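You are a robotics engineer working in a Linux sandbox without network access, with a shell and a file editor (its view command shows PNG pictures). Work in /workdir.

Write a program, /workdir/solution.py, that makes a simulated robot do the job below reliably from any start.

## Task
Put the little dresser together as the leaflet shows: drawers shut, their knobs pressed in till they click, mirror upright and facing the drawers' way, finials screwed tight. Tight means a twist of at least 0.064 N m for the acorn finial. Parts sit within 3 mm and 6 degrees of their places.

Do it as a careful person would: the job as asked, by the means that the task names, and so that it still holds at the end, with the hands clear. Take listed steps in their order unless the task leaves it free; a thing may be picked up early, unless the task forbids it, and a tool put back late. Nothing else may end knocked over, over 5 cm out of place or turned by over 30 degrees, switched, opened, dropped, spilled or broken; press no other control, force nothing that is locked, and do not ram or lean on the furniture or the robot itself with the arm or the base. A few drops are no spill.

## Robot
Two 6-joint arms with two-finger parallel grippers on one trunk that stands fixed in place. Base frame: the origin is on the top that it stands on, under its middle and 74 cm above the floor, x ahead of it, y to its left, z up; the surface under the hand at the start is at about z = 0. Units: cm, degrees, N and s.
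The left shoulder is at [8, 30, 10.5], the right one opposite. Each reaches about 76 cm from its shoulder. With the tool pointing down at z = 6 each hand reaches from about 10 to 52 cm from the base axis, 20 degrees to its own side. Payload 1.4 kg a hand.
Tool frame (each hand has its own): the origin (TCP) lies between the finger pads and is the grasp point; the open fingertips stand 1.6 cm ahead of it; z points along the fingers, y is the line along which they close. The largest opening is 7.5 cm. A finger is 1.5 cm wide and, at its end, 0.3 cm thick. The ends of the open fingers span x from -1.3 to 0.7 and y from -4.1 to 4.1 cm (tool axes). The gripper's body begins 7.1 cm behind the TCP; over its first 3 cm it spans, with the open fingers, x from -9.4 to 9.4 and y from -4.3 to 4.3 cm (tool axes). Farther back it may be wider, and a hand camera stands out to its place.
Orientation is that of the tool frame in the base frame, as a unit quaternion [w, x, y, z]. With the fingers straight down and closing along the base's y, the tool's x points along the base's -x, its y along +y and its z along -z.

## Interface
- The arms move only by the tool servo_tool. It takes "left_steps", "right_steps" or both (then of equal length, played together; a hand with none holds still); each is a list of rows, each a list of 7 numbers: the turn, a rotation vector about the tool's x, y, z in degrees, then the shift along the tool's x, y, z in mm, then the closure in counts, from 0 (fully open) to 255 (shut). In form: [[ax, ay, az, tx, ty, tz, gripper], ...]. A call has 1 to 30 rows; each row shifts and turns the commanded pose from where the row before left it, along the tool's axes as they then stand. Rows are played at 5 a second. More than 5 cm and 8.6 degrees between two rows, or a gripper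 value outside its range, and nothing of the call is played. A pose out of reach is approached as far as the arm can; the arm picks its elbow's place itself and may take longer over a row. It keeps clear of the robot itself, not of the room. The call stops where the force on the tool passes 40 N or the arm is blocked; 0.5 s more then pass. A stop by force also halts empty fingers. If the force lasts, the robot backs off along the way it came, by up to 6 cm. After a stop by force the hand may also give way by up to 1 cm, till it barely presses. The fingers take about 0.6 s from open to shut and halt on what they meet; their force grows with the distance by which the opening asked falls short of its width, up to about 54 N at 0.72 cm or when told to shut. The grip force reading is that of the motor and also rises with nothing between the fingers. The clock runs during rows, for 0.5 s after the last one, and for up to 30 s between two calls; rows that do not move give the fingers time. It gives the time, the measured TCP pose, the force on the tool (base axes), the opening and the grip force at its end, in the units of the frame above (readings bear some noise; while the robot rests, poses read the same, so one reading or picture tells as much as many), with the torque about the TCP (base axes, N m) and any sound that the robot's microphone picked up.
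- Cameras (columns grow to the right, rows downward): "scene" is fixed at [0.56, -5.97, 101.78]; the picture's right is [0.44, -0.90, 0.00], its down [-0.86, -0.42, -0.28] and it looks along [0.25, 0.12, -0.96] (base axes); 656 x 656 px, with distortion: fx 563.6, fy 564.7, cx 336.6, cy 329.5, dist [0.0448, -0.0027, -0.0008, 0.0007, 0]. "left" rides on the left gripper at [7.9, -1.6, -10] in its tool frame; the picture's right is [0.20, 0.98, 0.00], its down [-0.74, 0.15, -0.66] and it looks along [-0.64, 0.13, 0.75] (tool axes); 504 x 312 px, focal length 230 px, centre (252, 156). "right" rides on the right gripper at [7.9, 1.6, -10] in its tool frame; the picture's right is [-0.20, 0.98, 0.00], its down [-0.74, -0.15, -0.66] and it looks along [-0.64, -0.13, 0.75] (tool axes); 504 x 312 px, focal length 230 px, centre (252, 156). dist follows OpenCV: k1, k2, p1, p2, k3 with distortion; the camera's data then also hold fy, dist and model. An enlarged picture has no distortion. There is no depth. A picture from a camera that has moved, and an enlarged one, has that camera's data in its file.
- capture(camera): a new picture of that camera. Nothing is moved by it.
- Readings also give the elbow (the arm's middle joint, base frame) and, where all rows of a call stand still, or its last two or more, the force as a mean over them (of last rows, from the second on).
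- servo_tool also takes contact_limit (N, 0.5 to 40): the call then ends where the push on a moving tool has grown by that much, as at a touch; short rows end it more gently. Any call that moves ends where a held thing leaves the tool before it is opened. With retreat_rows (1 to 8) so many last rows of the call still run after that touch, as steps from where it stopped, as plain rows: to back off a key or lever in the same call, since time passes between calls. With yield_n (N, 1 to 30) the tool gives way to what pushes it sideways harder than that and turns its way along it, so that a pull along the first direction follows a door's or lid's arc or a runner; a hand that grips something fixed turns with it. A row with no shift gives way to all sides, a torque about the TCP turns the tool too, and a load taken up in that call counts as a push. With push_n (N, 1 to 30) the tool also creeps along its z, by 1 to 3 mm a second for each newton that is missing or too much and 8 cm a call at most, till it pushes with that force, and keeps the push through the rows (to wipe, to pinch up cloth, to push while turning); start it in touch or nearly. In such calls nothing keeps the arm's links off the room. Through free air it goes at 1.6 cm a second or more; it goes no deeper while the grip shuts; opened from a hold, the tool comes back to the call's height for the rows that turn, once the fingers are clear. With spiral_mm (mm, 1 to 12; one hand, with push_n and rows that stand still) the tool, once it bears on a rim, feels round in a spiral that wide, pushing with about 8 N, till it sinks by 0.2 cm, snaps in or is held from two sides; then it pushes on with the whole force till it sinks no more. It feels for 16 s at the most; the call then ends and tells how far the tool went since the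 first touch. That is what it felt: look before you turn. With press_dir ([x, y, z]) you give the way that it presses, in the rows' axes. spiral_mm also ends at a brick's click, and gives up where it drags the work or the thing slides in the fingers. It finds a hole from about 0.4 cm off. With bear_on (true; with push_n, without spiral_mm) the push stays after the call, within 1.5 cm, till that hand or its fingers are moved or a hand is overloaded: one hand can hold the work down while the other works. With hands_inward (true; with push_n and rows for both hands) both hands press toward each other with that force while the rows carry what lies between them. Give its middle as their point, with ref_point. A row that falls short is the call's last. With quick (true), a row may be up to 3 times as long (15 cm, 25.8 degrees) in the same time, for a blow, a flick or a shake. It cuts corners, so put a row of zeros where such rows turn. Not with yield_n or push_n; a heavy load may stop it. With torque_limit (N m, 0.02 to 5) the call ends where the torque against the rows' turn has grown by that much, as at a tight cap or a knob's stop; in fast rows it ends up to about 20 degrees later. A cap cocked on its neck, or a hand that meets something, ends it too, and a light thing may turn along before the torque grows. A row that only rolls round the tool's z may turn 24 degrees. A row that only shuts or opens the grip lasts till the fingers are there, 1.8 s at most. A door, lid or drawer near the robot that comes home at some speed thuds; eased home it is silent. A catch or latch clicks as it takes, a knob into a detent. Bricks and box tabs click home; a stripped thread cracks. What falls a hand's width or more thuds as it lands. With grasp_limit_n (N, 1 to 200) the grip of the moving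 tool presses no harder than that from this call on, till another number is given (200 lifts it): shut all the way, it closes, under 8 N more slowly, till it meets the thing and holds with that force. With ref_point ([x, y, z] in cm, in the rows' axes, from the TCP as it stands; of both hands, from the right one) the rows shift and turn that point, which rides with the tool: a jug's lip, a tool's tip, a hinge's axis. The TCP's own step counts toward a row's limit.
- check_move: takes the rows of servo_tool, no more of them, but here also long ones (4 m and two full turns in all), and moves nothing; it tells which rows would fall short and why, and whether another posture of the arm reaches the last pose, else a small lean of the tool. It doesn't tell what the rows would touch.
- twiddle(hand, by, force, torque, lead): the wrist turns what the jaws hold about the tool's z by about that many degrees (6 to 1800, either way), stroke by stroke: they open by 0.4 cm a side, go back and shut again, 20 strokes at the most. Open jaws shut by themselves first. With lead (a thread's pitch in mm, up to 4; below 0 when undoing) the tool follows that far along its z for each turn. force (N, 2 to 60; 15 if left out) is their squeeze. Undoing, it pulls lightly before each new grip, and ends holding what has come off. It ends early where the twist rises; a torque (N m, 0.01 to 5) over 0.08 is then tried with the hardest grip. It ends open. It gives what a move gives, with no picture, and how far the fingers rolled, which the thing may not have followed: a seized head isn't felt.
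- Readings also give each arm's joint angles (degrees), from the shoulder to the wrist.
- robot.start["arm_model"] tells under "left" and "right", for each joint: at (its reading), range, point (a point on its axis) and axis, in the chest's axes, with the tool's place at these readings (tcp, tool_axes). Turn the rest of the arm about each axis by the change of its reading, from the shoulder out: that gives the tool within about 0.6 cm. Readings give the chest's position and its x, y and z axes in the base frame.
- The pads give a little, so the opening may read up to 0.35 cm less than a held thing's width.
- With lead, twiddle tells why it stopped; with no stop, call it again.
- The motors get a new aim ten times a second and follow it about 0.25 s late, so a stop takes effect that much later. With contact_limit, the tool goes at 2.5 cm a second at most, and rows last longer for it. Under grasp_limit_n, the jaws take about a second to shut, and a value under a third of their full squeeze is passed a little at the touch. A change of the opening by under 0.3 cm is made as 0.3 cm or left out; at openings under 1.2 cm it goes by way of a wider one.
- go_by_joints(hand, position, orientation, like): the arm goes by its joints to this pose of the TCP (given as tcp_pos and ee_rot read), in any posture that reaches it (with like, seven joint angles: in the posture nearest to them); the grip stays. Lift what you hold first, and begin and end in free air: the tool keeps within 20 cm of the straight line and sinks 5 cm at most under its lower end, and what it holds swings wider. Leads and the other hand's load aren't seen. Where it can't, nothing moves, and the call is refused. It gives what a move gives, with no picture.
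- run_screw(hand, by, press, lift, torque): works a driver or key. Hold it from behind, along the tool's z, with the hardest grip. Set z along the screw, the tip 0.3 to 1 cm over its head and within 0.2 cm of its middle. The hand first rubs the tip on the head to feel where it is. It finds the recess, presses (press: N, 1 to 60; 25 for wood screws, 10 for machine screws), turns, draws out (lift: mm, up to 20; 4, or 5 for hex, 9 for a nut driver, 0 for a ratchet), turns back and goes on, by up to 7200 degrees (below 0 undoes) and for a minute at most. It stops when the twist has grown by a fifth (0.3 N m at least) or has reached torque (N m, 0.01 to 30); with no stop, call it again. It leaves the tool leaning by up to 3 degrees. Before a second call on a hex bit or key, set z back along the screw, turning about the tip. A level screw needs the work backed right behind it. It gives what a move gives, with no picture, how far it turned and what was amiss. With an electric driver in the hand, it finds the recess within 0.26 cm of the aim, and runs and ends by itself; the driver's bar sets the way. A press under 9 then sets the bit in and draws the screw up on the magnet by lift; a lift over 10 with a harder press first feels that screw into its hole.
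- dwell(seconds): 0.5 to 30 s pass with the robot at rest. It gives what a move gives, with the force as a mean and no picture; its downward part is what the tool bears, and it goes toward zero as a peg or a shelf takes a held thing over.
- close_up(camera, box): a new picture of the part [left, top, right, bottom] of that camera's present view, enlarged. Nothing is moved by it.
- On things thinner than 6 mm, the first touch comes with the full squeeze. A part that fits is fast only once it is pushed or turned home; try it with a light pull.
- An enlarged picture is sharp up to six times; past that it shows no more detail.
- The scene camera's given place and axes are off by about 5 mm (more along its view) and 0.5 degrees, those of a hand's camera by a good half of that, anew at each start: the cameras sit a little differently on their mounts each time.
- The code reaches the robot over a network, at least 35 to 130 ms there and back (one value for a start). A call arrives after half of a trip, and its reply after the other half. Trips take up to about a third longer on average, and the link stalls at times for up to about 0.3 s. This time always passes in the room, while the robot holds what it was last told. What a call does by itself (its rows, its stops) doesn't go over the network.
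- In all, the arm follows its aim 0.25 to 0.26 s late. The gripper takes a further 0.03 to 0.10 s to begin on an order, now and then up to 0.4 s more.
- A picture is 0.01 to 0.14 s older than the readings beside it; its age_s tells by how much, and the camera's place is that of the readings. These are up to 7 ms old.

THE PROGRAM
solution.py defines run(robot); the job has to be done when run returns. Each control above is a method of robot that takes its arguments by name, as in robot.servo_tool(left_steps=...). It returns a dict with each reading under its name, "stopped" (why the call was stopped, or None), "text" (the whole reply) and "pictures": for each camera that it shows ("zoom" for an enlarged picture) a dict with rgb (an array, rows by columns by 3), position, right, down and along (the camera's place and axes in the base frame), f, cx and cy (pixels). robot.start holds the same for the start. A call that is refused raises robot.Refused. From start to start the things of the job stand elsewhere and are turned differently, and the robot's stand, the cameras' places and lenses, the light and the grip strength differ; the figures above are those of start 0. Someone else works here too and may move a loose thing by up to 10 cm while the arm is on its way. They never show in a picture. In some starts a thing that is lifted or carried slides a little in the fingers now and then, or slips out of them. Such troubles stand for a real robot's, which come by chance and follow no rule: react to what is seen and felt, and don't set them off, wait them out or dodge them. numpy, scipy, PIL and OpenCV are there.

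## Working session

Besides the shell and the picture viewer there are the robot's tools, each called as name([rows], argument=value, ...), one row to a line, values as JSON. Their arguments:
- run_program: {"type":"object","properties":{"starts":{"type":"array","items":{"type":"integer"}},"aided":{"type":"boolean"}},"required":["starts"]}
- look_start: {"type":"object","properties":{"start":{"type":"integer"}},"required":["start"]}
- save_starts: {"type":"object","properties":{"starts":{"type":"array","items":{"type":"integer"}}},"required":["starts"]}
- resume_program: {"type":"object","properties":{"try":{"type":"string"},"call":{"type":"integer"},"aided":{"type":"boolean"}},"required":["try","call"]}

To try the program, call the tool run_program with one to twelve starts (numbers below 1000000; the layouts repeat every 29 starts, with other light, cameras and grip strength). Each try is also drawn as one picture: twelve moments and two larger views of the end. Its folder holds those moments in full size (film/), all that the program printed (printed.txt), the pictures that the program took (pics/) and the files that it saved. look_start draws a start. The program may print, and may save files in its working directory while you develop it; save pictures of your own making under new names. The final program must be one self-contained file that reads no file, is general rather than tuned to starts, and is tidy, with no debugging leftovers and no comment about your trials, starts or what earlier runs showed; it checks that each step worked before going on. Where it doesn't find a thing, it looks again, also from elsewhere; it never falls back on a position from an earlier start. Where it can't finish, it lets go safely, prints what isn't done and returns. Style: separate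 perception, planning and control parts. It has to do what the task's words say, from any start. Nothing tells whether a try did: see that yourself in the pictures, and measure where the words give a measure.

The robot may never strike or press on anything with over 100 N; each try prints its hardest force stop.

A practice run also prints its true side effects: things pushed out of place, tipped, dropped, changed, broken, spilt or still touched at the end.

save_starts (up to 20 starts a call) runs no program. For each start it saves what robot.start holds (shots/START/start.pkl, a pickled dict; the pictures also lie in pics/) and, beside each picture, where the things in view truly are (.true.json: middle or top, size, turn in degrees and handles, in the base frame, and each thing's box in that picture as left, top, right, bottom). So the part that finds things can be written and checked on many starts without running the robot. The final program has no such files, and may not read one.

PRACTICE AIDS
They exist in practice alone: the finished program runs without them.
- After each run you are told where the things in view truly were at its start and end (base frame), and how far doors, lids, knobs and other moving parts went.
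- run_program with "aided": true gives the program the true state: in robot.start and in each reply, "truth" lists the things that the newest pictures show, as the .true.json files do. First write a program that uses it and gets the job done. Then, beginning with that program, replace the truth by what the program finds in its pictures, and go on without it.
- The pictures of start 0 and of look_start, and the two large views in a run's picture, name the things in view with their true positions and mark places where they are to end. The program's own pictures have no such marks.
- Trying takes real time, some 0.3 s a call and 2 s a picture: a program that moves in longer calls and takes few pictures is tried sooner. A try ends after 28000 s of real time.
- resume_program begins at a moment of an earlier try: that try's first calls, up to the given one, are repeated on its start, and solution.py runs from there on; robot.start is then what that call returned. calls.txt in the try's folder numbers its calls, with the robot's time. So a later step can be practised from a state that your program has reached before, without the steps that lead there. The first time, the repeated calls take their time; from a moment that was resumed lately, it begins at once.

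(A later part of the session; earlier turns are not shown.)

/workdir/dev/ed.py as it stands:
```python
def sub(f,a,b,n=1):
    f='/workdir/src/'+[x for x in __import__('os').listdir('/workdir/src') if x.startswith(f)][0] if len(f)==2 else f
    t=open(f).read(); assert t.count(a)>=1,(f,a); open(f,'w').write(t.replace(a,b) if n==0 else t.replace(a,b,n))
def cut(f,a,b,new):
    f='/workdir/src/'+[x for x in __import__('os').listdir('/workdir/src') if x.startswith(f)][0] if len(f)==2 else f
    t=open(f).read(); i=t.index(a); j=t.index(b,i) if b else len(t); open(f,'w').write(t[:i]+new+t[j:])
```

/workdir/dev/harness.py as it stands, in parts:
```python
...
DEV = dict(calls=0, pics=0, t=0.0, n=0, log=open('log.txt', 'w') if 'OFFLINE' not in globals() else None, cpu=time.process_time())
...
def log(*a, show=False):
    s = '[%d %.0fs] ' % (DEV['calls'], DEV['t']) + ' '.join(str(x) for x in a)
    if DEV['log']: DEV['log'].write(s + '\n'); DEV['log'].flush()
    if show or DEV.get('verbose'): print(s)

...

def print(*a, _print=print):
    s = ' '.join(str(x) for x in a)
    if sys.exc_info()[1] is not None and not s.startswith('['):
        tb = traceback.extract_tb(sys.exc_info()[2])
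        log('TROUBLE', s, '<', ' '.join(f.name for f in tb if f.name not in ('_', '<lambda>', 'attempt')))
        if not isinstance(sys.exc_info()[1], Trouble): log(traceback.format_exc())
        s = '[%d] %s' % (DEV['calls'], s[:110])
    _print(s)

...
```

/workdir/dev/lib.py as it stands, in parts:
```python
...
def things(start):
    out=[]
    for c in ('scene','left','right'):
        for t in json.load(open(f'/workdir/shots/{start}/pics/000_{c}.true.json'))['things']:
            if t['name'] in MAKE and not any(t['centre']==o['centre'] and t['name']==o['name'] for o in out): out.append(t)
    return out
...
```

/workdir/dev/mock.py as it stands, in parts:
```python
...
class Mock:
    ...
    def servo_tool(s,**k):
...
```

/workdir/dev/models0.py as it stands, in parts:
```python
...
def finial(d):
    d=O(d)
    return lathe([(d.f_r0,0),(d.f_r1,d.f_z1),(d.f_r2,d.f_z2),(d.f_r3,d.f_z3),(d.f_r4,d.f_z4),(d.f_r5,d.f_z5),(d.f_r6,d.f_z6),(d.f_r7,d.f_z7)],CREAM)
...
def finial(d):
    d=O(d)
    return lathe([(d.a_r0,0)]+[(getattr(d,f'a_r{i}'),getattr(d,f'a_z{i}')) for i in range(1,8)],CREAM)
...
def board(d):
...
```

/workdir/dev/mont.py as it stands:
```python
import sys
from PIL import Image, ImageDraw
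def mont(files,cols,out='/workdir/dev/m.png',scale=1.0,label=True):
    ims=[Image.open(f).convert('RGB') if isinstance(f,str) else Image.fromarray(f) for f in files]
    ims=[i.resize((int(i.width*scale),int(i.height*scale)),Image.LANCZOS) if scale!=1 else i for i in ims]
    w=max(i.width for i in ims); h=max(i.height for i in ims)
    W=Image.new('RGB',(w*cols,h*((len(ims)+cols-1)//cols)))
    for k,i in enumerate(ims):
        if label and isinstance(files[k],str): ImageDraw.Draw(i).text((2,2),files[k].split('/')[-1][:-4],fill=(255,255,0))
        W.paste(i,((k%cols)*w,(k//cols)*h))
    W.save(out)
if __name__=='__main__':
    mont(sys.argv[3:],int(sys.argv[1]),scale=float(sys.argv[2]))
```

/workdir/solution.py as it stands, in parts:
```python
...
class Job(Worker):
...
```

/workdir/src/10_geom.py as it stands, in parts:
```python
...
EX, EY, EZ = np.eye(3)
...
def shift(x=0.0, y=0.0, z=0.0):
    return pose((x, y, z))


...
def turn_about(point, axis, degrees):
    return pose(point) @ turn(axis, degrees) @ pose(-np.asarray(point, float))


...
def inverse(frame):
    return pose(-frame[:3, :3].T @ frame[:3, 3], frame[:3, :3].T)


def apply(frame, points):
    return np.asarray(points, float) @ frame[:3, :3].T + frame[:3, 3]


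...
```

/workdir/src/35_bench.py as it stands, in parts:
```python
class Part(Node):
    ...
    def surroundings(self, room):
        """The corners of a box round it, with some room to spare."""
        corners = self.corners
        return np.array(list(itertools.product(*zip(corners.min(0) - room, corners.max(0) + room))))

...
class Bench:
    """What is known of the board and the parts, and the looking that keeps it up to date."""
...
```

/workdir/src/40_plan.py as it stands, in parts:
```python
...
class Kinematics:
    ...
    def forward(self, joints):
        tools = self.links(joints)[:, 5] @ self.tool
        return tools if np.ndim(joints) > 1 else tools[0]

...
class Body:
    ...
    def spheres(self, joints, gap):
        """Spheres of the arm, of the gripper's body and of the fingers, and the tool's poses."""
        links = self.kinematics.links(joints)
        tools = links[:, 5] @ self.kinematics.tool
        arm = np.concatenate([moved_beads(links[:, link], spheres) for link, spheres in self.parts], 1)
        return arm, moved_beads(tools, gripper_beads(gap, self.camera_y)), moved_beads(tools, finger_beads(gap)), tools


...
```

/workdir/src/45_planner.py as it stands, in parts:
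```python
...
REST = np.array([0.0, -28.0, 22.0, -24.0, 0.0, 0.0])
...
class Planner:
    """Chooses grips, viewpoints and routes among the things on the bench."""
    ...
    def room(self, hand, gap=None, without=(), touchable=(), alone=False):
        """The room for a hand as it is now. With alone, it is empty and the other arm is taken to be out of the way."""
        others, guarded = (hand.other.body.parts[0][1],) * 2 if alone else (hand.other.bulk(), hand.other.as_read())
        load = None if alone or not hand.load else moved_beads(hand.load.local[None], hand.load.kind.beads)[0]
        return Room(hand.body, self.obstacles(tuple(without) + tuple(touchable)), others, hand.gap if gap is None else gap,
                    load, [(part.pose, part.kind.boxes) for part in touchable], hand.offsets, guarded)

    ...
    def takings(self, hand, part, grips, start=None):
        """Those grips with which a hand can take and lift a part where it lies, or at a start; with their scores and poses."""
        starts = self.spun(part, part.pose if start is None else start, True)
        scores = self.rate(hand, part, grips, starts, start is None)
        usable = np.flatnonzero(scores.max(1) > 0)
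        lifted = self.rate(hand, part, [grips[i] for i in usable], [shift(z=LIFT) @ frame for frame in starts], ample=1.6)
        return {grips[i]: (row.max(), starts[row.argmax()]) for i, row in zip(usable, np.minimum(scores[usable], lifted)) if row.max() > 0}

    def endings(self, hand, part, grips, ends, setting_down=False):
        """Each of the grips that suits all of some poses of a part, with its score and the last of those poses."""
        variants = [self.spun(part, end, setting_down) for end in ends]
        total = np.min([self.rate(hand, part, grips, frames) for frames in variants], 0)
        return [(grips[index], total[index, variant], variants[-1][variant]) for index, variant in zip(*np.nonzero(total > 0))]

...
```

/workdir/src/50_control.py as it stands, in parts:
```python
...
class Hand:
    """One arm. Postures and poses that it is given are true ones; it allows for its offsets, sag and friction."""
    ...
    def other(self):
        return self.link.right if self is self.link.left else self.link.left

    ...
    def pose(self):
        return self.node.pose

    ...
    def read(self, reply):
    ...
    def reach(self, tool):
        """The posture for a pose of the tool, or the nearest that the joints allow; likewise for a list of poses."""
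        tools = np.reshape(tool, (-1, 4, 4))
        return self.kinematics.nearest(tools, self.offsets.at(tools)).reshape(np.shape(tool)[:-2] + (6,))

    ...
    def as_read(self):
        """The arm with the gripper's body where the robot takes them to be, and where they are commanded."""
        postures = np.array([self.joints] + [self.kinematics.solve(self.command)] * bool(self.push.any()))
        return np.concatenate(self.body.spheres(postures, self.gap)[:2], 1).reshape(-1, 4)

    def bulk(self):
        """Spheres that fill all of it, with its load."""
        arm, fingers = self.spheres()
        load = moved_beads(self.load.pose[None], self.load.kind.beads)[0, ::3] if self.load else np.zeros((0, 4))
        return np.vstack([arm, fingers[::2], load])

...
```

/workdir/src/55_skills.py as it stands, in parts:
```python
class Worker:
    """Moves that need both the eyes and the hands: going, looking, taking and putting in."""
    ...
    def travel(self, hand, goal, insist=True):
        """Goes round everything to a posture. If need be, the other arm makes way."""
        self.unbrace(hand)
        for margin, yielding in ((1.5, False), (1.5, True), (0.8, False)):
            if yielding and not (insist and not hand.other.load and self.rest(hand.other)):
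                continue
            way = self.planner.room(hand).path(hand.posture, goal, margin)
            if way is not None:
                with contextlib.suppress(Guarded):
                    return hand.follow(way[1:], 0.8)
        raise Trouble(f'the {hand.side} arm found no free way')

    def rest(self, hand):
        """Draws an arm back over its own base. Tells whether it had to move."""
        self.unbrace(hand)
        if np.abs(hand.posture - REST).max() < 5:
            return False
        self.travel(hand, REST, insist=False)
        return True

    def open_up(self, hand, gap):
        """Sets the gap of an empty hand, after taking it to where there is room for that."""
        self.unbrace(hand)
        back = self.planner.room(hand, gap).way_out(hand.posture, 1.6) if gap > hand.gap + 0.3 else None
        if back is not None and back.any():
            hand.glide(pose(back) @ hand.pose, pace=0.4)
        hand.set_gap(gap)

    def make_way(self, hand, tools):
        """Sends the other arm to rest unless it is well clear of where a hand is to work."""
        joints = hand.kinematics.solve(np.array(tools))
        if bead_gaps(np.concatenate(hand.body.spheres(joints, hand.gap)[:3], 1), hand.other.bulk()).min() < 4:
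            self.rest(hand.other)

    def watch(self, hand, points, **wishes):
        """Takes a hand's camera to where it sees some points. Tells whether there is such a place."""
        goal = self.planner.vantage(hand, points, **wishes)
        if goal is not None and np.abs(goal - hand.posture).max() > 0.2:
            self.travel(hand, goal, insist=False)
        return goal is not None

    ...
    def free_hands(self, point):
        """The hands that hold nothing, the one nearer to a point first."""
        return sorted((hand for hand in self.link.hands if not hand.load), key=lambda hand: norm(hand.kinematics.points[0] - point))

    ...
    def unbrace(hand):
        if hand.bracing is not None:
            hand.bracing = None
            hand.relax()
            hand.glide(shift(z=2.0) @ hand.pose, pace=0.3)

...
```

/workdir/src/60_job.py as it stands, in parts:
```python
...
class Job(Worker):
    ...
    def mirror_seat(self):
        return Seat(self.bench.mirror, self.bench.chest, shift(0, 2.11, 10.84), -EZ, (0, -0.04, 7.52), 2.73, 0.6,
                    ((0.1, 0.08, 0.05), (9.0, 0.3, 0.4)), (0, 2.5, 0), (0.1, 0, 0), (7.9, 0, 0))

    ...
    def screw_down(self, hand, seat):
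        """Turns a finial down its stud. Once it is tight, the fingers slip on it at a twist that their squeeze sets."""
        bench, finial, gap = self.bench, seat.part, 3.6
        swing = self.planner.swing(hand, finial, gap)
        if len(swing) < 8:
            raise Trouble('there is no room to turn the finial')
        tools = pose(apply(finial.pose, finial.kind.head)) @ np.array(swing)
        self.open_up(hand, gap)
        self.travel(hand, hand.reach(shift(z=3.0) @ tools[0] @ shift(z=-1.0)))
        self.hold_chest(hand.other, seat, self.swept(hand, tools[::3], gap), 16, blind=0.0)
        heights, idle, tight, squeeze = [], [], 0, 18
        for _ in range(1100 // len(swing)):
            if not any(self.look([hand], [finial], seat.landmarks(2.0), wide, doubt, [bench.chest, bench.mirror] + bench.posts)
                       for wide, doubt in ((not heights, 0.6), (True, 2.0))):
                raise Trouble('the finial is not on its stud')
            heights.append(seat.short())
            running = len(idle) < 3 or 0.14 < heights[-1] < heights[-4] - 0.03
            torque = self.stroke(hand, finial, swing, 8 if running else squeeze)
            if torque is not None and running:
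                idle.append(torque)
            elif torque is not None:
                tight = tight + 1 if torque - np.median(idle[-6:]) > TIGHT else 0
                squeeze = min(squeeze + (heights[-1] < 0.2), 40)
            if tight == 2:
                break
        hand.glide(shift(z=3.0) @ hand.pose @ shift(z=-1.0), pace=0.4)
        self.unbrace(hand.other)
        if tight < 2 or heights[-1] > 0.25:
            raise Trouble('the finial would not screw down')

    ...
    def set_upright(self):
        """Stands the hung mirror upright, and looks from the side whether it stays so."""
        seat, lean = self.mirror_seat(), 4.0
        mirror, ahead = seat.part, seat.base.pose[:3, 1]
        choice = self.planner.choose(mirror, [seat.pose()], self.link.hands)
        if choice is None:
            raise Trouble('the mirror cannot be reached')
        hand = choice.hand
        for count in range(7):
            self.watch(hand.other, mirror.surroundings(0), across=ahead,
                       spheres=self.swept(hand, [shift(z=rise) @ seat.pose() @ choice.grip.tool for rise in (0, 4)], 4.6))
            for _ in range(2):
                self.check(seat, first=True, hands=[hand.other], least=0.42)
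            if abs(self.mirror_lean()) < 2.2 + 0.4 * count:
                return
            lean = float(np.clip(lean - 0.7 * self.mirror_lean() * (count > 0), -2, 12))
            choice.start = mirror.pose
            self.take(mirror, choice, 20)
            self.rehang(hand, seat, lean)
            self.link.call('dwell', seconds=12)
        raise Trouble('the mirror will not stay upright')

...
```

```bash
cd /workdir/dev; python3 - <<'EOF'
from ed import *
sub('60','seat, lean = self.mirror_seat(), 4.0','seat, lean = self.mirror_seat(), 9.0')
sub('60','(count > 0), -2, 12))','(count > 0), 0, 15))')
EOF
cat mock.py mk.sh
```

```text
from lib import *
# belief is truth: checks planning only
class Mock:
    class Refused(Exception): pass
    def __init__(s,st): s.start=pickle.load(open(f'/workdir/shots/{st}/start.pkl','rb')); s.t=0
    def servo_tool(s,**k):
        r={'stopped':None}; job=DEV['job']; n=0
        for h in job.link.hands:
            rows=k.get(h.side+'_steps')
            if rows:
                n=len(rows); assert n<=30
                for row in rows:
                    assert norm(row[:3])<=8.6 and norm(row[3:6])<=50,row
                    s.cmd[h]=displaced(s.cmd[h],np.r_[np.array(row[3:6])/10,np.radians(row[:3])])
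                q=h.kinematics.solve(s.cmd[h]); a=np.zeros(7); a[JOINTS]=q*h.kinematics.signs+SQUARE
                r[h.side+'_joint angles']=a; g=7.5*(1-rows[-1][6]/255)
                r[h.side+'_finger_gap']=max(g,s.width.get(h,0)-0.1)
                if g>s.width.get(h,0)+0.3 and h.gap<g-0.3: s.width[h]=0
        s.t+=n*0.2+0.6; r['t']=s.t; r.update(left_force=0,right_force=0,text=''); r['heard']='snap'; return r
Hand.bending=lambda self,*a: np.zeros(6)
Leads.lead=lambda self,w: 0*self.values[:,1]*w
Worker.look=lambda self,hands,subjects,*a,**k: DEV.__setitem__('pics',DEV['pics']+len(hands)) or True
_take=Worker.take
def take(self,part,choice,*a,**k):
    R=self.link.robot; sg=Hand.set_gap
    def set_gap(h,gap,force=None):
        if gap==0: R.width[h]=choice.grip.width
        sg(h,gap,force)
    Hand.set_gap=set_gap
    try: return _take(self,part,choice,*a,**k)
    finally: Hand.set_gap=sg
Worker.take=take
_follow=Hand.follow
def follow(self,way,pace=1.0,free=True):
    P=DEV['job'].planner; room=P.room(self); B=P.bench
    room.obstacles=room.obstacles[:2]; g=room.clearance(paced(self.kinematics,np.vstack([self.posture,way]),1.0))
    if g.min()<0.4:
        import inspect; log('TIGHT',self.side,g.min().round(1),[f.function for f in inspect.stack()[1:9] if f.function not in ('_','<lambda>','glide','run','<module>')],show=True)
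    return _follow(self,way,pace,free)
Hand.follow=follow
def survey(self):
    B=self.bench; T=things(DEV['st']); R=self.link.robot
    R.cmd={h:h.command.copy() for h in self.link.hands}; R.width={}
    B.board.lay(truepose([t for t in T if 'board' in t['name']][0])); B.chest.lay(truepose([t for t in T if 'chest' in t['name']][0]))
    for part,(_,home,cm,dg) in zip(B.kit,KIT): part.ride(B.board,B.board.pose@home,(cm,dg))
    for f,t in zip(B.finials,[t for t in T if 'finial' in t['name']]): f.lay(truepose(t)); f.lay(B.resting(f))
Job.survey=survey
if __name__=='__main__':
    DEV['verbose']='-v' in sys.argv
    for a in sys.argv[1:]:
        if a.endswith('.py'): exec(open(a).read())
    for st in [int(a) for a in sys.argv[1:] if a.isdigit()] or range(20):
        DEV.update(st=st,calls=0,pics=0,t=0,cpu=time.process_time()); print(st,end=' '); run(Mock(st))
#!/bin/bash
# mk.sh "extras" starts...
x=$1; shift; a=(); b=(); i=0; for s in "$@"; do if ((i++%2)); then b+=($s); else a+=($s); fi; done
cd /workdir/dev; (python3 mock.py $x ${a[@]} > /tmp/a.txt 2>&1 & python3 mock.py $x ${b[@]} > /tmp/b.txt 2>&1; wait)
cat /tmp/a.txt /tmp/b.txt | sed 's/\[[0-9]* [0-9]*s\] TIGHT [a-z]* \(0.[0-3]\|-0.[0-2]\) .*//' | tr -d '\n' | sed 's/wall [0-9]*/\n/g; s/  */ /g; s/\[ /[/g; s/ \]/]/g' | tr -d "'" | cut -c1-${W:-700}
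```

```bash
cd /workdir/dev; python3 - <<'EOF'
t=open('mock.py').read()
t=t.replace("Job.survey=survey","""Job.survey=survey
Mock.dwell=lambda s,**k: {'left_moment':[0,0,0.3*(DEV.get('sq',0)>10)],'right_moment':[0,0,0.3*(DEV.get('sq',0)>10)]}
Bench.missing=lambda self,parts: []
def inspect(self,part):
    if not any(self.watch(h,part.surroundings(1.5),toward=-2*EZ,blind=9.0) for h in self.free_hands(part.middle)): log('NOVIEW',part.name,show=True)
    return True
Worker.inspect=inspect
_stroke=Worker.stroke
def stroke(self,hand,finial,swing,sq):
    DEV['sq']=sq; R=self.link.robot; sg=Hand.set_gap
    if len(swing)<18 and finial.local[2,3]>14.9: log('SWING',len(swing),show=True)
    def set_gap(h,gap,force=None):
        if gap==0: R.width[h]=2.4
        sg(h,gap,force)
    Hand.set_gap=set_gap
    try: return _stroke(self,hand,finial,swing,sq)
    finally: Hand.set_gap=sg; finial.local[2,3]=14.45
Worker.stroke=stroke
_move=Worker.move
def move(self,part,choice):
    if choice: log('MOVE',part.name,choice.hand.side,apply(inverse(self.bench.board.pose),[part.middle,choice.end[:3,3]])[:,:2].round().tolist(),show=True)
    _move(self,part,choice)
Worker.move=move
_up=Job.set_upright
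def up(self):
    m=self.bench.mirror; m.local=m.local@turn_about(MIRROR_PINS,EX,-9); _up(self)
Job.set_upright=up
""")
t=t.replace("def servo_tool(s,**k):","def go_by_joints(s,**k): return {}\n    def servo_tool(s,**k):")
open('mock.py','w').write(t)
EOF
time W=420 ./mk.sh "" 0 1 2 3 9 14 17 19
```

```text
Traceback (most recent call last): File "/workdir/dev/mock.py", line 81, in <module> DEV.update(st=st,calls=0,pics=0,t=0,cpu=time.process_time()); print(st,end= ); run(Mock(st)) ~~~~~^^^^^^^^^^^^TypeError: print() got an unexpected keyword argument endTraceback (most recent call last): File "/workdir/dev/mock.py", line 81, in <module> DEV.update(st=st,calls=0,pics=0,t=0,cpu=time.process_time()); print(st,end= ); run(
real	0m1.581s
user	0m2.304s
sys	0m0.166s
```

```bash
cd /workdir/dev; sed -i 's/def print(\*a, _print=print):/def print(*a, _print=print, **k):/; s/^    _print(s)/    _print(s, **k)/' harness.py; time W=420 ./mk.sh "" 0 1 2 3 9 14 17 19
```

```text
0 [76 169s] TIGHT left 0.4 [settle, take, take][96 217s] MOVE knob left [[-32.0, -8.0], [-32.0, 1.0]][114 256s] TIGHT left 0.4 [settle, take, take][383 963s] end pics 155 cpu 23 
 [98 229s] MOVE knob left [[-32.0, -8.0], [-32.0, 1.0]][302 756s] MOVE finial right [[28.0, -13.0], [-1.0, -14.0]][408 1032s] end pics 158 cpu 26 
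 [2 9s] MOVE finial right [[13.0, -0.0], [33.0, -3.0]][245 611s] TIGHT left -2.3 [settle, take, take][247 615s] TIGHT left -3.0 [lift, pick_up, fetch, put_finial, attempt][248 616s] TIGHT left -3.2 [lift, pick_up, fetch, put_finial, attempt][249 618s] TIGHT left -1.9 [travel, fetch, put_finial, attempt][261 655s] TIGHT left -0.8 [travel, screw_down, put_finial, attempt][387 982s] end pics 155 cpu 26 
 [2 8s] MOVE finial right [[12.0, -1.0], [31.0, -13.0]][113 261s] MOVE knob left [[-32.0, -8.0], [-32.0, 1.0]][253 624s] MOVE finial left [[20.0, -18.0], [1.0, -11.0]][262 646s] TIGHT left 0.4 [take, take, move][422 1066s] end pics 161 cpu 28 
 [96 218s] MOVE knob left [[-32.0, -8.0], [-32.0, 1.0]][238 587s] MOVE finial right [[26.0, -6.0], [1.0, -14.0]][400 1000s] end pics 158 cpu 28 
 [98 229s] MOVE knob left [[-31.0, -8.0], [-31.0, 1.0]][261 647s] TIGHT left -2.9 [travel, screw_down, put_finial, attempt][264 657s] TIGHT right -2.5 [travel, brace, hold_chest, screw_down, put_finial, attempt][303 757s] MOVE finial right [[39.0, -15.0], [0.0, -11.0]][405 1021s] end pics 158 cpu 29 
 [2 9s] MOVE finial right [[13.0, 1.0], [35.0, -13.0]][115 281s] MOVE knob left [[-32.0, -8.0], [-32.0, 1.0]][277 702s] TIGHT left -3.5 [travel, screw_down, put_finial, attempt][279 708s] TIGHT right -2.9 [travel, brace, hold_chest, screw_down, put_finial, attempt][318] finial 2: the finial cannot be brought into reach[320] finial 2: the finial cannot be brought into reach[322] finial 2: the finial cannot be brought 
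 [2 10s] MOVE finial right [[14.0, -1.0], [35.0, -7.0]][114 267s] MOVE knob left [[-32.0, -8.0], [-31.0, 1.0]][267 664s] TIGHT right 0.4 [settle, take, take][285 708s] TIGHT left -2.8 [travel, screw_down, put_finial, attempt][288 722s] TIGHT right -2.8 [travel, brace, hold_chest, screw_down, put_finial, attempt][411 1037s] end pics 158 cpu 23 
real	1m59.544s
user	3m24.809s
sys	0m12.529s
```

```bash
cd /workdir/dev; cat > e.py <<'EOF'
from ed import *
sub('45','''With alone, it is empty and the other arm is taken to be out of the way."""
        others, guarded = (hand.other.body.parts[0][1],) * 2 if alone else (hand.other.bulk(), hand.other.as_read())
''','''With alone, it is empty and the other arm is taken to be at rest."""
        resting = np.concatenate(hand.other.body.spheres(REST[None], 4.0)[:2], 1)[0]
        others, guarded = (resting, resting) if alone else (hand.other.bulk(), hand.other.as_read())
''')
sub('55','''        self.unbrace(hand)
        for margin, yielding in''','''        self.unbrace(hand)
        if insist and not hand.other.load:
            self.make_way(hand, [hand.kinematics.forward(goal)], 1.0)
        for margin, yielding in''')
sub('55','def make_way(self, hand, tools):','def make_way(self, hand, tools, margin=4.0):')
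sub('55','hand.other.bulk()).min() < 4:','hand.other.bulk()).min() < margin:')
sub('60','''        self.open_up(hand, gap)
        self.travel(hand, hand.reach(shift(z=3.0) @ tools[0]''','''        self.make_way(hand, tools[::3])
        self.open_up(hand, gap)
        self.travel(hand, hand.reach(shift(z=3.0) @ tools[0]''')
EOF
python3 e.py; cat > y1.py <<'EOF'
_st=Planner.station
def st(self,part,ends=None,hands=(),liking=None,zones=()):
    r=_st(self,part,ends,hands,liking,zones)
    if r is None: log('NOSTATION',part.middle,part.pose[:3,2],[len(self.takings(h,part,part.kind.grips+part.kind.rough_grips)) for h in self.hands],[len(self.endings(h,part,part.kind.grips,ends)) for h in hands],show=True); raise SystemExit
    return r
Planner.station=st
EOF
W=620 ./mk.sh "y1.py" 2 17
```

```text
2 [98 229s] MOVE knob left [[-32.0, -8.0], [-32.0, 1.0]][302 756s] MOVE finial right [[28.0, -13.0], [-1.0, -14.0]][407 1030s] end pics 158 cpu 23 
 [2 8s] MOVE finial right [[12.0, -1.0], [31.0, -13.0]][113 261s] MOVE knob left [[-32.0, -8.0], [-32.0, 1.0]][253 624s] MOVE finial left [[20.0, -18.0], [1.0, -11.0]][262 646s] TIGHT left 0.4 [take, take, move][423 1067s] end pics 161 cpu 25 
```

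```bash
cd /workdir/dev; sed -i "s/print(st,end=' ')/print('S%d'%st,end=' ')/" mock.py; W=620 ./mk.sh "y1.py" 9 3 19 14
```

```text
S9 [2 9s] MOVE finial right [[13.0, -0.0], [33.0, -3.0]][385 968s] end pics 155 cpu 21 
S19 [2 10s] MOVE finial right [[14.0, -1.0], [35.0, -7.0]][114 267s] MOVE knob left [[-32.0, -8.0], [-31.0, 1.0]][267 664s] TIGHT right 0.4 [settle, take, take][409 1025s] end pics 158 cpu 19 
S3 [98 229s] MOVE knob left [[-31.0, -8.0], [-31.0, 1.0]][302 754s] MOVE finial right [[39.0, -15.0], [0.0, -11.0]][403 1012s] end pics 158 cpu 25 
S14 [2 9s] MOVE finial right [[13.0, 1.0], [35.0, -13.0]][115 281s] MOVE knob left [[-32.0, -8.0], [-32.0, 1.0]][318 806s] NOSTATION [11.7 -28.8 1.21] [0.31 0.95 0.] [0, 0] [240, 433]
```

```bash
cd /workdir/dev; python3 -c "
from lib import *
for s in range(20): print(s,[(t['centre'],t['tilt'],t['yaw']) for t in things(s) if 'finial' in t['name']])
t=[t for t in json.load(open('/workdir/shots/14/pics/000_scene.true.json'))['things'] if 'finial' in t['name']]; print(t)
im=np.array(Image.open('/workdir/shots/14/pics/000_scene.png').convert('RGB'))
cv2.imwrite('m.png',cv2.resize(im[330:600,380:656,::-1],None,fx=2.5,fy=2.5,interpolation=cv2.INTER_CUBIC))
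"; sed -n '/^class Body/,/^class Room/p' ../src/40_plan.py | head -30
```

```text
0 [([16.5, -26.1, 1.8], 90, 158.0), ([29.7, -29.8, 1.8], 90, 124.0)]
1 [([15.8, -25.8, 1.8], 90, 169.0), ([24.4, -21.4, 1.8], 90, 123.0)]
2 [([17.0, -25.3, 1.8], 90, -67.0), ([30.5, -20.1, 1.8], 90, 165.0)]
3 [([23.6, -29.0, 1.8], 90, 20.0), ([20.6, -37.9, 1.2], 90, -124.0)]
4 [([16.3, -20.8, 1.8], 90, 59.0), ([19.2, -34.2, 1.2], 90, -41.0)]
5 [([17.8, -29.3, 1.3], 98, -119.0), ([30.7, -37.2, 1.3], 97, -106.0)]
6 [([13.6, -23.3, 1.2], 90, -158.0), ([27.0, -32.9, 1.2], 90, -87.0)]
7 [([12.6, -18.4, 1.2], 90, -35.0), ([28.7, -33.7, 1.2], 90, -53.0)]
8 [([11.9, -18.6, 1.2], 90, -174.0), ([27.2, -30.8, 1.7], 58, -103.0)]
9 [([21.8, -23.7, 1.8], 90, 170.0), ([31.4, -8.1, 1.8], 90, 115.0)]
10 [([20.3, -30.8, 2.3], 0, 89.0), ([24.4, -39.0, 1.2], 90, -95.0)]
11 [([21.8, -22.6, 1.8], 90, 131.0), ([35.1, -37.5, 1.2], 90, -5.0)]
12 [([14.3, -27.8, 1.7], 57, -151.0), ([23.5, -24.2, 1.8], 90, -158.0)]
13 [([13.7, -21.2, 1.2], 90, -34.0), ([23.9, -32.9, 1.2], 90, -109.0)]
14 [([11.7, -28.8, 1.2], 90, 162.0), ([30.8, -7.2, 1.8], 90, 72.0)]
15 [([18.2, -24.1, 1.8], 90, -114.0), ([29.8, -33.1, 1.2], 90, -112.0)]
16 [([15.1, -27.5, 1.7], 58, -176.0)]
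17 [([12.6, -21.1, 1.2], 90, 139.0), ([29.4, -13.1, 1.8], 90, -109.0)]
18 [([20.9, -23.2, 1.8], 90, -110.0), ([23.5, -32.5, 1.2], 90, -63.0)]
19 [([19.4, -31.0, 1.8], 90, -37.0), ([31.6, -15.5, 1.8], 90, 123.0)]
[{'name': 'acorn finial', 'centre': [11.7, -28.8, 1.2], 'size': [2.4, 2.4, 3.4], 'yaw': 162.0, 'tilt': 90, 'foot_top_z': [-0.5, 2.8], 'box': [447, 555, 457, 564]}, {'name': 'acorn finial', 'centre': [30.8, -7.2, 1.8], 'size': [2.4, 2.4, 3.4], 'yaw': 72.0, 'tilt': 90, 'foot_top_z': [0.4, 3.2], 'box': [411, 372, 432, 390]}]
class Body:
    """The room that one arm takes up."""

    def __init__(self, kinematics, camera_y):
        self.kinematics, self.camera_y = kinematics, camera_y
        base, shoulder, elbow, pitch, wrist = kinematics.points[:5]
        self.parts = [(0, np.vstack([beads(base - 3 * EZ, base, 2, 4.3), beads(shoulder, shoulder, 1, 4.8)])),
                      (1, beads(shoulder + 5 * EZ, elbow - 4 * EZ, 6, 3.7)),
                      (2, np.vstack([beads(elbow, elbow + (3, 0, 5), 2, 5.2), beads(elbow + (8, 0, 6), pitch, 6, 3.8)])),
                      (3, np.vstack([beads(wrist + 4.5 * EX, wrist + 7.3 * EX, 2, 3.8), beads(wrist, pitch + (4, 0, -2), 2, 3.8)]))]

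    def spheres(self, joints, gap):
        """Spheres of the arm, of the gripper's body and of the fingers, and the tool's poses."""
        links = self.kinematics.links(joints)
        tools = links[:, 5] @ self.kinematics.tool
        arm = np.concatenate([moved_beads(links[:, link], spheres) for link, spheres in self.parts], 1)
        return arm, moved_beads(tools, gripper_beads(gap, self.camera_y)), moved_beads(tools, finger_beads(gap)), tools


class Room:
```

```bash
cd /workdir; wc -l src/*.py; ls dev; ls runs 2>/dev/null | tail -5; cat dev/build.py; cat dev/harness.py
```

```text
    17 src/00_head.py
   180 src/10_geom.py
   103 src/20_shapes.py
   123 src/25_kit.py
   391 src/30_vision.py
   257 src/35_bench.py
   315 src/40_plan.py
   293 src/45_planner.py
   354 src/50_control.py
   397 src/55_skills.py
   364 src/60_job.py
  2794 total
D.json
ba.py
ba2.py
base.py
build.py
e.py
e1.py
e2.py
e3.py
e_.py
ed.py
harness.py
j0.pkl
j16.pkl
kin.py
lg.sh
lib.py
m.png
m2.png
mk.sh
mkstate.py
mock.py
models0.py
mont.py
ov.py
rep.py
showbrace.py
skip.py
src_old
t1.py
t10.py
t11.py
t12.py
t13.py
t14.py
t15.py
t16.py
t17.py
t18.py
t19.py
t2.py
t20.py
t21.py
t22.py
t23.py
t24.py
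t25.py
t26.py
t27.py
t28.py
t29.py
t3.py
t30.py
t31.py
t4.py
t5.py
t6.py
t7.py
t8.py
t9.py
x.py
x1.py
x2.py
x3.py
x4.py
y1.py
040_start17
041_start17
042_start17
043_start17
044_start17
import sys,glob,base64,zlib,re
# usage: build.py final | [last=STEP] [resume=runs/X/state_name_call.pkl] [extra.py ...]
t=''.join(open(f).read() for f in sorted(glob.glob('/workdir/src/*.py')))
if 'final' not in sys.argv:
    t+=open('/workdir/dev/harness.py').read()
    for a in sys.argv[1:]:
        if a.startswith('last='): t+='\nLAST=%r\n'%a[5:]
        elif a.startswith('first='): t+='\nFIRST=%r\n'%a[6:]
        elif a.startswith('resume='):
            f=glob.glob(a[7:]+'*')[0]; c=int(re.findall(r'(\d+)\.pkl',f)[0]); print(f,'call',c)
            t+='\nRESUME=%r\nRESUME_CALL=%d\n'%(base64.b64encode(zlib.compress(open(f,'rb').read())).decode(),c)
        else: t+='\n'+open(a).read()
open('/workdir/solution.py','w').write(t.rstrip('\n')+'\n'); compile(t,'solution.py','exec')


# ---------------------------------------------------------------- development harness
import sys, pickle, io, base64, time, traceback, zlib
np.set_printoptions(precision=2, suppress=True, linewidth=200)
KINDS = {k.name: k for k in (BOARD, CHEST, DRAWER, KNOB, RAIL, POST, MIRROR, FINIAL)}
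DEV = dict(calls=0, pics=0, t=0.0, n=0, log=open('log.txt', 'w') if 'OFFLINE' not in globals() else None, cpu=time.process_time())
CLASSES = {c.__name__: c for c in list(globals().values()) if isinstance(c, type) and c.__module__ == Job.__module__}

def log(*a, show=False):
    s = '[%d %.0fs] ' % (DEV['calls'], DEV['t']) + ' '.join(str(x) for x in a)
    if DEV['log']: DEV['log'].write(s + '\n'); DEV['log'].flush()
    if show or DEV.get('verbose'): print(s)

def dumps(obj, job):
    ids = {id(job.link.robot): ('robot',), id(job.bench.start): ('start',)}
    for n, k in KINDS.items(): ids[id(k)] = ('kind', n); ids[id(k.shape)] = ('shape', n)
    for n, c in CLASSES.items(): ids[id(c)] = ('class', n)
    for h in job.link.hands: ids[id(h.node.shape)] = ('fingers', h.gap)
    class P(pickle.Pickler):
        def persistent_id(self, o): return ids.get(id(o))
    f = io.BytesIO(); P(f).dump(obj); return f.getvalue()

def loads(data, robot, start):
    class U(pickle.Unpickler):
        def persistent_load(self, p):
            return {'robot': lambda: robot, 'start': lambda: start, 'kind': lambda: KINDS[p[1]], 'shape': lambda: KINDS[p[1]].shape,
                    'class': lambda: CLASSES[p[1]], 'fingers': lambda: finger_shape(p[1])}[p[0]]()
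    return U(io.BytesIO(data)).load()

View.__getstate__ = lambda self: {k: v for k, v in self.__dict__.items() if k not in ('rgb', 'looks')}
View.__copy__ = lambda self: (lambda v: (v.__dict__.update(self.__dict__), v)[1])(View.__new__(View))
def around(cls, name):
    def deco(f):
        old = getattr(cls, name); setattr(cls, name, lambda self, *a, **k: f(old, self, *a, **k))
    return deco

@around(View, '__init__')
def _(old, self, picture, *a, **k):
    old(self, picture, *a, **k); self.meta = {k: v for k, v in picture.items() if k != 'rgb'}

@around(Link, 'call')
def _(old, self, name, **k):
    r = old(self, name, **k); DEV['calls'] += 1; DEV['t'] = r.get('t', DEV['t'])
    if name in ('capture', 'close_up'):
        DEV['pics'] += 1; key = k['camera'] if name == 'capture' else 'zoom'
        r['pictures'][key]['file'] = '%03d_%s' % (DEV['calls'], key)
        cv2.imwrite('p%s.png' % r['pictures'][key]['file'], np.ascontiguousarray(r['pictures'][key]['rgb'][..., ::-1]), [cv2.IMWRITE_PNG_COMPRESSION, 1])
    else:
        DEV['reply'] = r
        extra = [l for l in str(r.get('text', '')).split('\n') if not l.startswith(('left_', 'right_', 't:', 'chest '))]
        extra = [l for l in extra if l.strip() and 'joints allow a turn' not in l]
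        if extra or r.get('stopped'): log('REPLY', extra, r.get('stopped'), [a for a in r if not a.startswith(('left', 'right', 'chest')) and a not in ('t', 'text', 'stopped', 'pictures')])
    if r.get('truth'):
        DEV['truth'] = r['truth']; now = [(t['centre'], t['tilt']) for t in r['truth'] if 'arched' in t['name']]
        if now and now != DEV.get('mirror') and now[0][0][2] > 18.3 and now[0][0][2] < 19: log('TRUE mirror', now)
        DEV['mirror'] = now or DEV.get('mirror')
    return r

@around(Bench, 'measure')
def _(old, self, views, subjects=(), *a):
    job = DEV['job']
    if DEV['log'] and DEV.get('dump', True):
        DEV['n'] += 1; open('m%04d.pkl' % DEV['calls'], 'wb').write(dumps((job, views, list(subjects)), job))
    before = [n.pose for n in list(subjects) + [h.node for h in self.link.hands]]; t = time.process_time()
    r = old(self, views, subjects, *a); fit = self.last_fit
    log('  measure', len(views), ' '.join('%s ev %.2f/%d mv %.2f/%.1f' % (p.name, *fit.evidence(p), *distance(b, p.pose)) + ('' if p in r else ' ABSENT') for p, b in zip(subjects, before)),
        'hands', ' '.join('%.2f/%.1f' % distance(b, h.pose) for b, h in zip(before[-2:], self.link.hands)), 'cpu %.1f' % (time.process_time() - t))
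    return r

@around(Hand, 'aims')
def _(old, self, postures):
    slack = self.kinematics.slack(np.atleast_2d(postures))
    if slack.min() < 2.5: log('  near limit', self.side, np.atleast_2d(postures)[slack.argmin()].round(1))
    return old(self, postures)

@around(Hand, 'aim_anew')
def _(old, self, command):
    b = self.push
    try: old(self, command)
    finally: log('  AIM ANEW', self.side, b, '->', self.push)

@around(Hand, 'glide')
def _(old, self, *tools, **k):
    q = self.posture; old(self, *tools, **k); goal = self.kinematics.solve(tools[-1])
    log('  glide', self.side, 'want', goal - q, 'left', goal - self.posture, 'err', tools[-1][:3, 3] - self.pose[:3, 3])

@around(Hand, 'press')
def _(old, self, tool, force, point, *a, **k):
    local = apply(inverse(self.pose), point); old(self, tool, force, point, *a, **k)
    log('  press', self.side, force.round(1), a, 'moved', apply(self.pose, local) - point, 'turned', np.degrees(rotvec(self.pose @ inverse(tool))).round(1))

@around(Hand, 'set_gap')
def _(old, self, gap, force=None):
    old(self, gap, force); log('  gap', self.side, gap, force, '->', self.gap, DEV['reply'].get(self.side + '_grasp_force'))

@around(Worker, 'travel')
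def _(old, self, hand, goal, *a, **k):
    t = time.process_time(); old(self, hand, goal, *a, **k)
    log(' travel', hand.side, 'to', hand.pose[:3, 3], 'q', goal.round(0), 'left', goal - hand.posture, 'cpu %.1f' % (time.process_time() - t))

@around(Worker, 'take')
def _(old, self, part, choice, *a, **k):
    tool = choice.start @ choice.grip.tool
    log('take', part.name, choice.hand.side, 'z', tool[:3, 2], 'x', tool[:3, 0], 'depth', apply(inverse(choice.grip.tool), choice.grip.point)[2].round(2), 'score %.2f' % choice.score)
    return old(self, part, choice, *a, **k)

@around(Worker, 'check')
def _(old, self, seat, *a, **k):
    try: return old(self, seat, *a, **k)
    finally: log(' check', seat.part.name, 'in %.2f tip %.2f' % (seat.depth - seat.short(), seat.depth - seat.short(seat.tip)), 'aside', seat.base.pose[:3, :3].T @ seat.aside(), 'turn', np.degrees(difference(seat.pose(), seat.part.pose)[3:]).round(1))

def run(robot):
    if globals().get('RESUME'):
        job, first, DEV['t'], start = loads(zlib.decompress(base64.b64decode(RESUME)), robot, None)
        job.bench.start = {k: dict(v, rgb=np.zeros(v['shape'], np.uint8)) for k, v in start.items()}
        DEV['calls'] = RESUME_CALL
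    else:
        job, first = Job(robot), 0
    DEV['job'] = job
    job.__dict__.setdefault('dropped', []); job.__dict__.setdefault('shutting', {}); job.__dict__.setdefault('seat', None)
    if globals().get('FIRST'): first = [n.replace(' ', '') for n, _ in job.steps()].index(FIRST)
    start = {k: dict({a: b for a, b in v.items() if a != 'rgb'}, shape=v['rgb'].shape) for k, v in job.bench.start.items()}
    for k, v in job.bench.start.items(): v['file'] = '000_' + k
    wall = time.time()
    for index, (name, step) in list(enumerate(job.steps()))[first:]:
        if DEV['log']: open('state_%s_%d.pkl' % (name.replace(' ', ''), DEV['calls']), 'wb').write(dumps((job, index, DEV['t'], start), job))
        log('==', name)
        try: job.attempt(name, step) if hasattr(job, 'attempt') else step()
        except Exception as e:
            log('FAILED', name, repr(e), show=True); log(traceback.format_exc(), show=not isinstance(e, Trouble)); break
        if name.replace(' ', '') == globals().get('LAST'):
            if DEV['log']: open('state_end_%d.pkl' % DEV['calls'], 'wb').write(dumps((job, index + 1, DEV['t'], start), job))
            break
    log('end pics', DEV['pics'], 'cpu %.0f' % (time.process_time() - DEV['cpu']), 'wall %.0f' % (time.time() - wall), show=True)

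@around(Bench, 'orient')
def _(old, self, part, views):
    b = part.pose; r = old(self, part, views); log(' orient', part.name, '%.2f' % r, part.middle, part.pose[:3, 2], 'was', b[:3, 2]); return r

@around(Bench, 'find')
def _(old, self, part, views, *a, **k):
    t = time.process_time(); r = old(self, part, views, *a, **k); log(' find', part.name, r, '%.2f' % self.last_score, part.middle, 'cpu %.1f' % (time.process_time() - t)); return r

def print(*a, _print=print, **k):
    s = ' '.join(str(x) for x in a)
    if sys.exc_info()[1] is not None and not s.startswith('['):
        tb = traceback.extract_tb(sys.exc_info()[2])
        log('TROUBLE', s, '<', ' '.join(f.name for f in tb if f.name not in ('_', '<lambda>', 'attempt')))
        if not isinstance(sys.exc_info()[1], Trouble): log(traceback.format_exc())
        s = '[%d] %s' % (DEV['calls'], s[:110])
    _print(s, **k)

@around(Bench, 'missing')
def _(old, self, parts):
    shares, ev = [], Fit.evidence
    def spy(fit, node=None):
        r = ev(fit, node)
        if len(fit.free) == 1 and fit.free[0] in parts and node is None: shares.append('%s %.2f/%d' % (fit.free[0].name[:3], *r))
        return r
    Fit.evidence = spy; t = time.process_time()
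    try: r = old(self, parts)
    finally: Fit.evidence = ev
    log(' review', ' '.join(shares), 'MISSING' if r else '', [p.name for p in r], 'cpu %.1f' % (time.process_time() - t)); return r

@around(Worker, 'stroke')
def _(old, self, hand, finial, swing, squeeze):
    r = old(self, hand, finial, swing, squeeze); log(' stroke', len(swing), squeeze, r and round(r, 3), 'short %.2f' % (finial.local[2, 3] - 14.45)); return r

@around(Job, 'mirror_lean')
def _(old, self):
    r = old(self); log(' lean %.1f' % r, [(t['centre'], t['tilt']) for t in DEV.get('truth') or [] if 'arched' in t['name']]); return r
```

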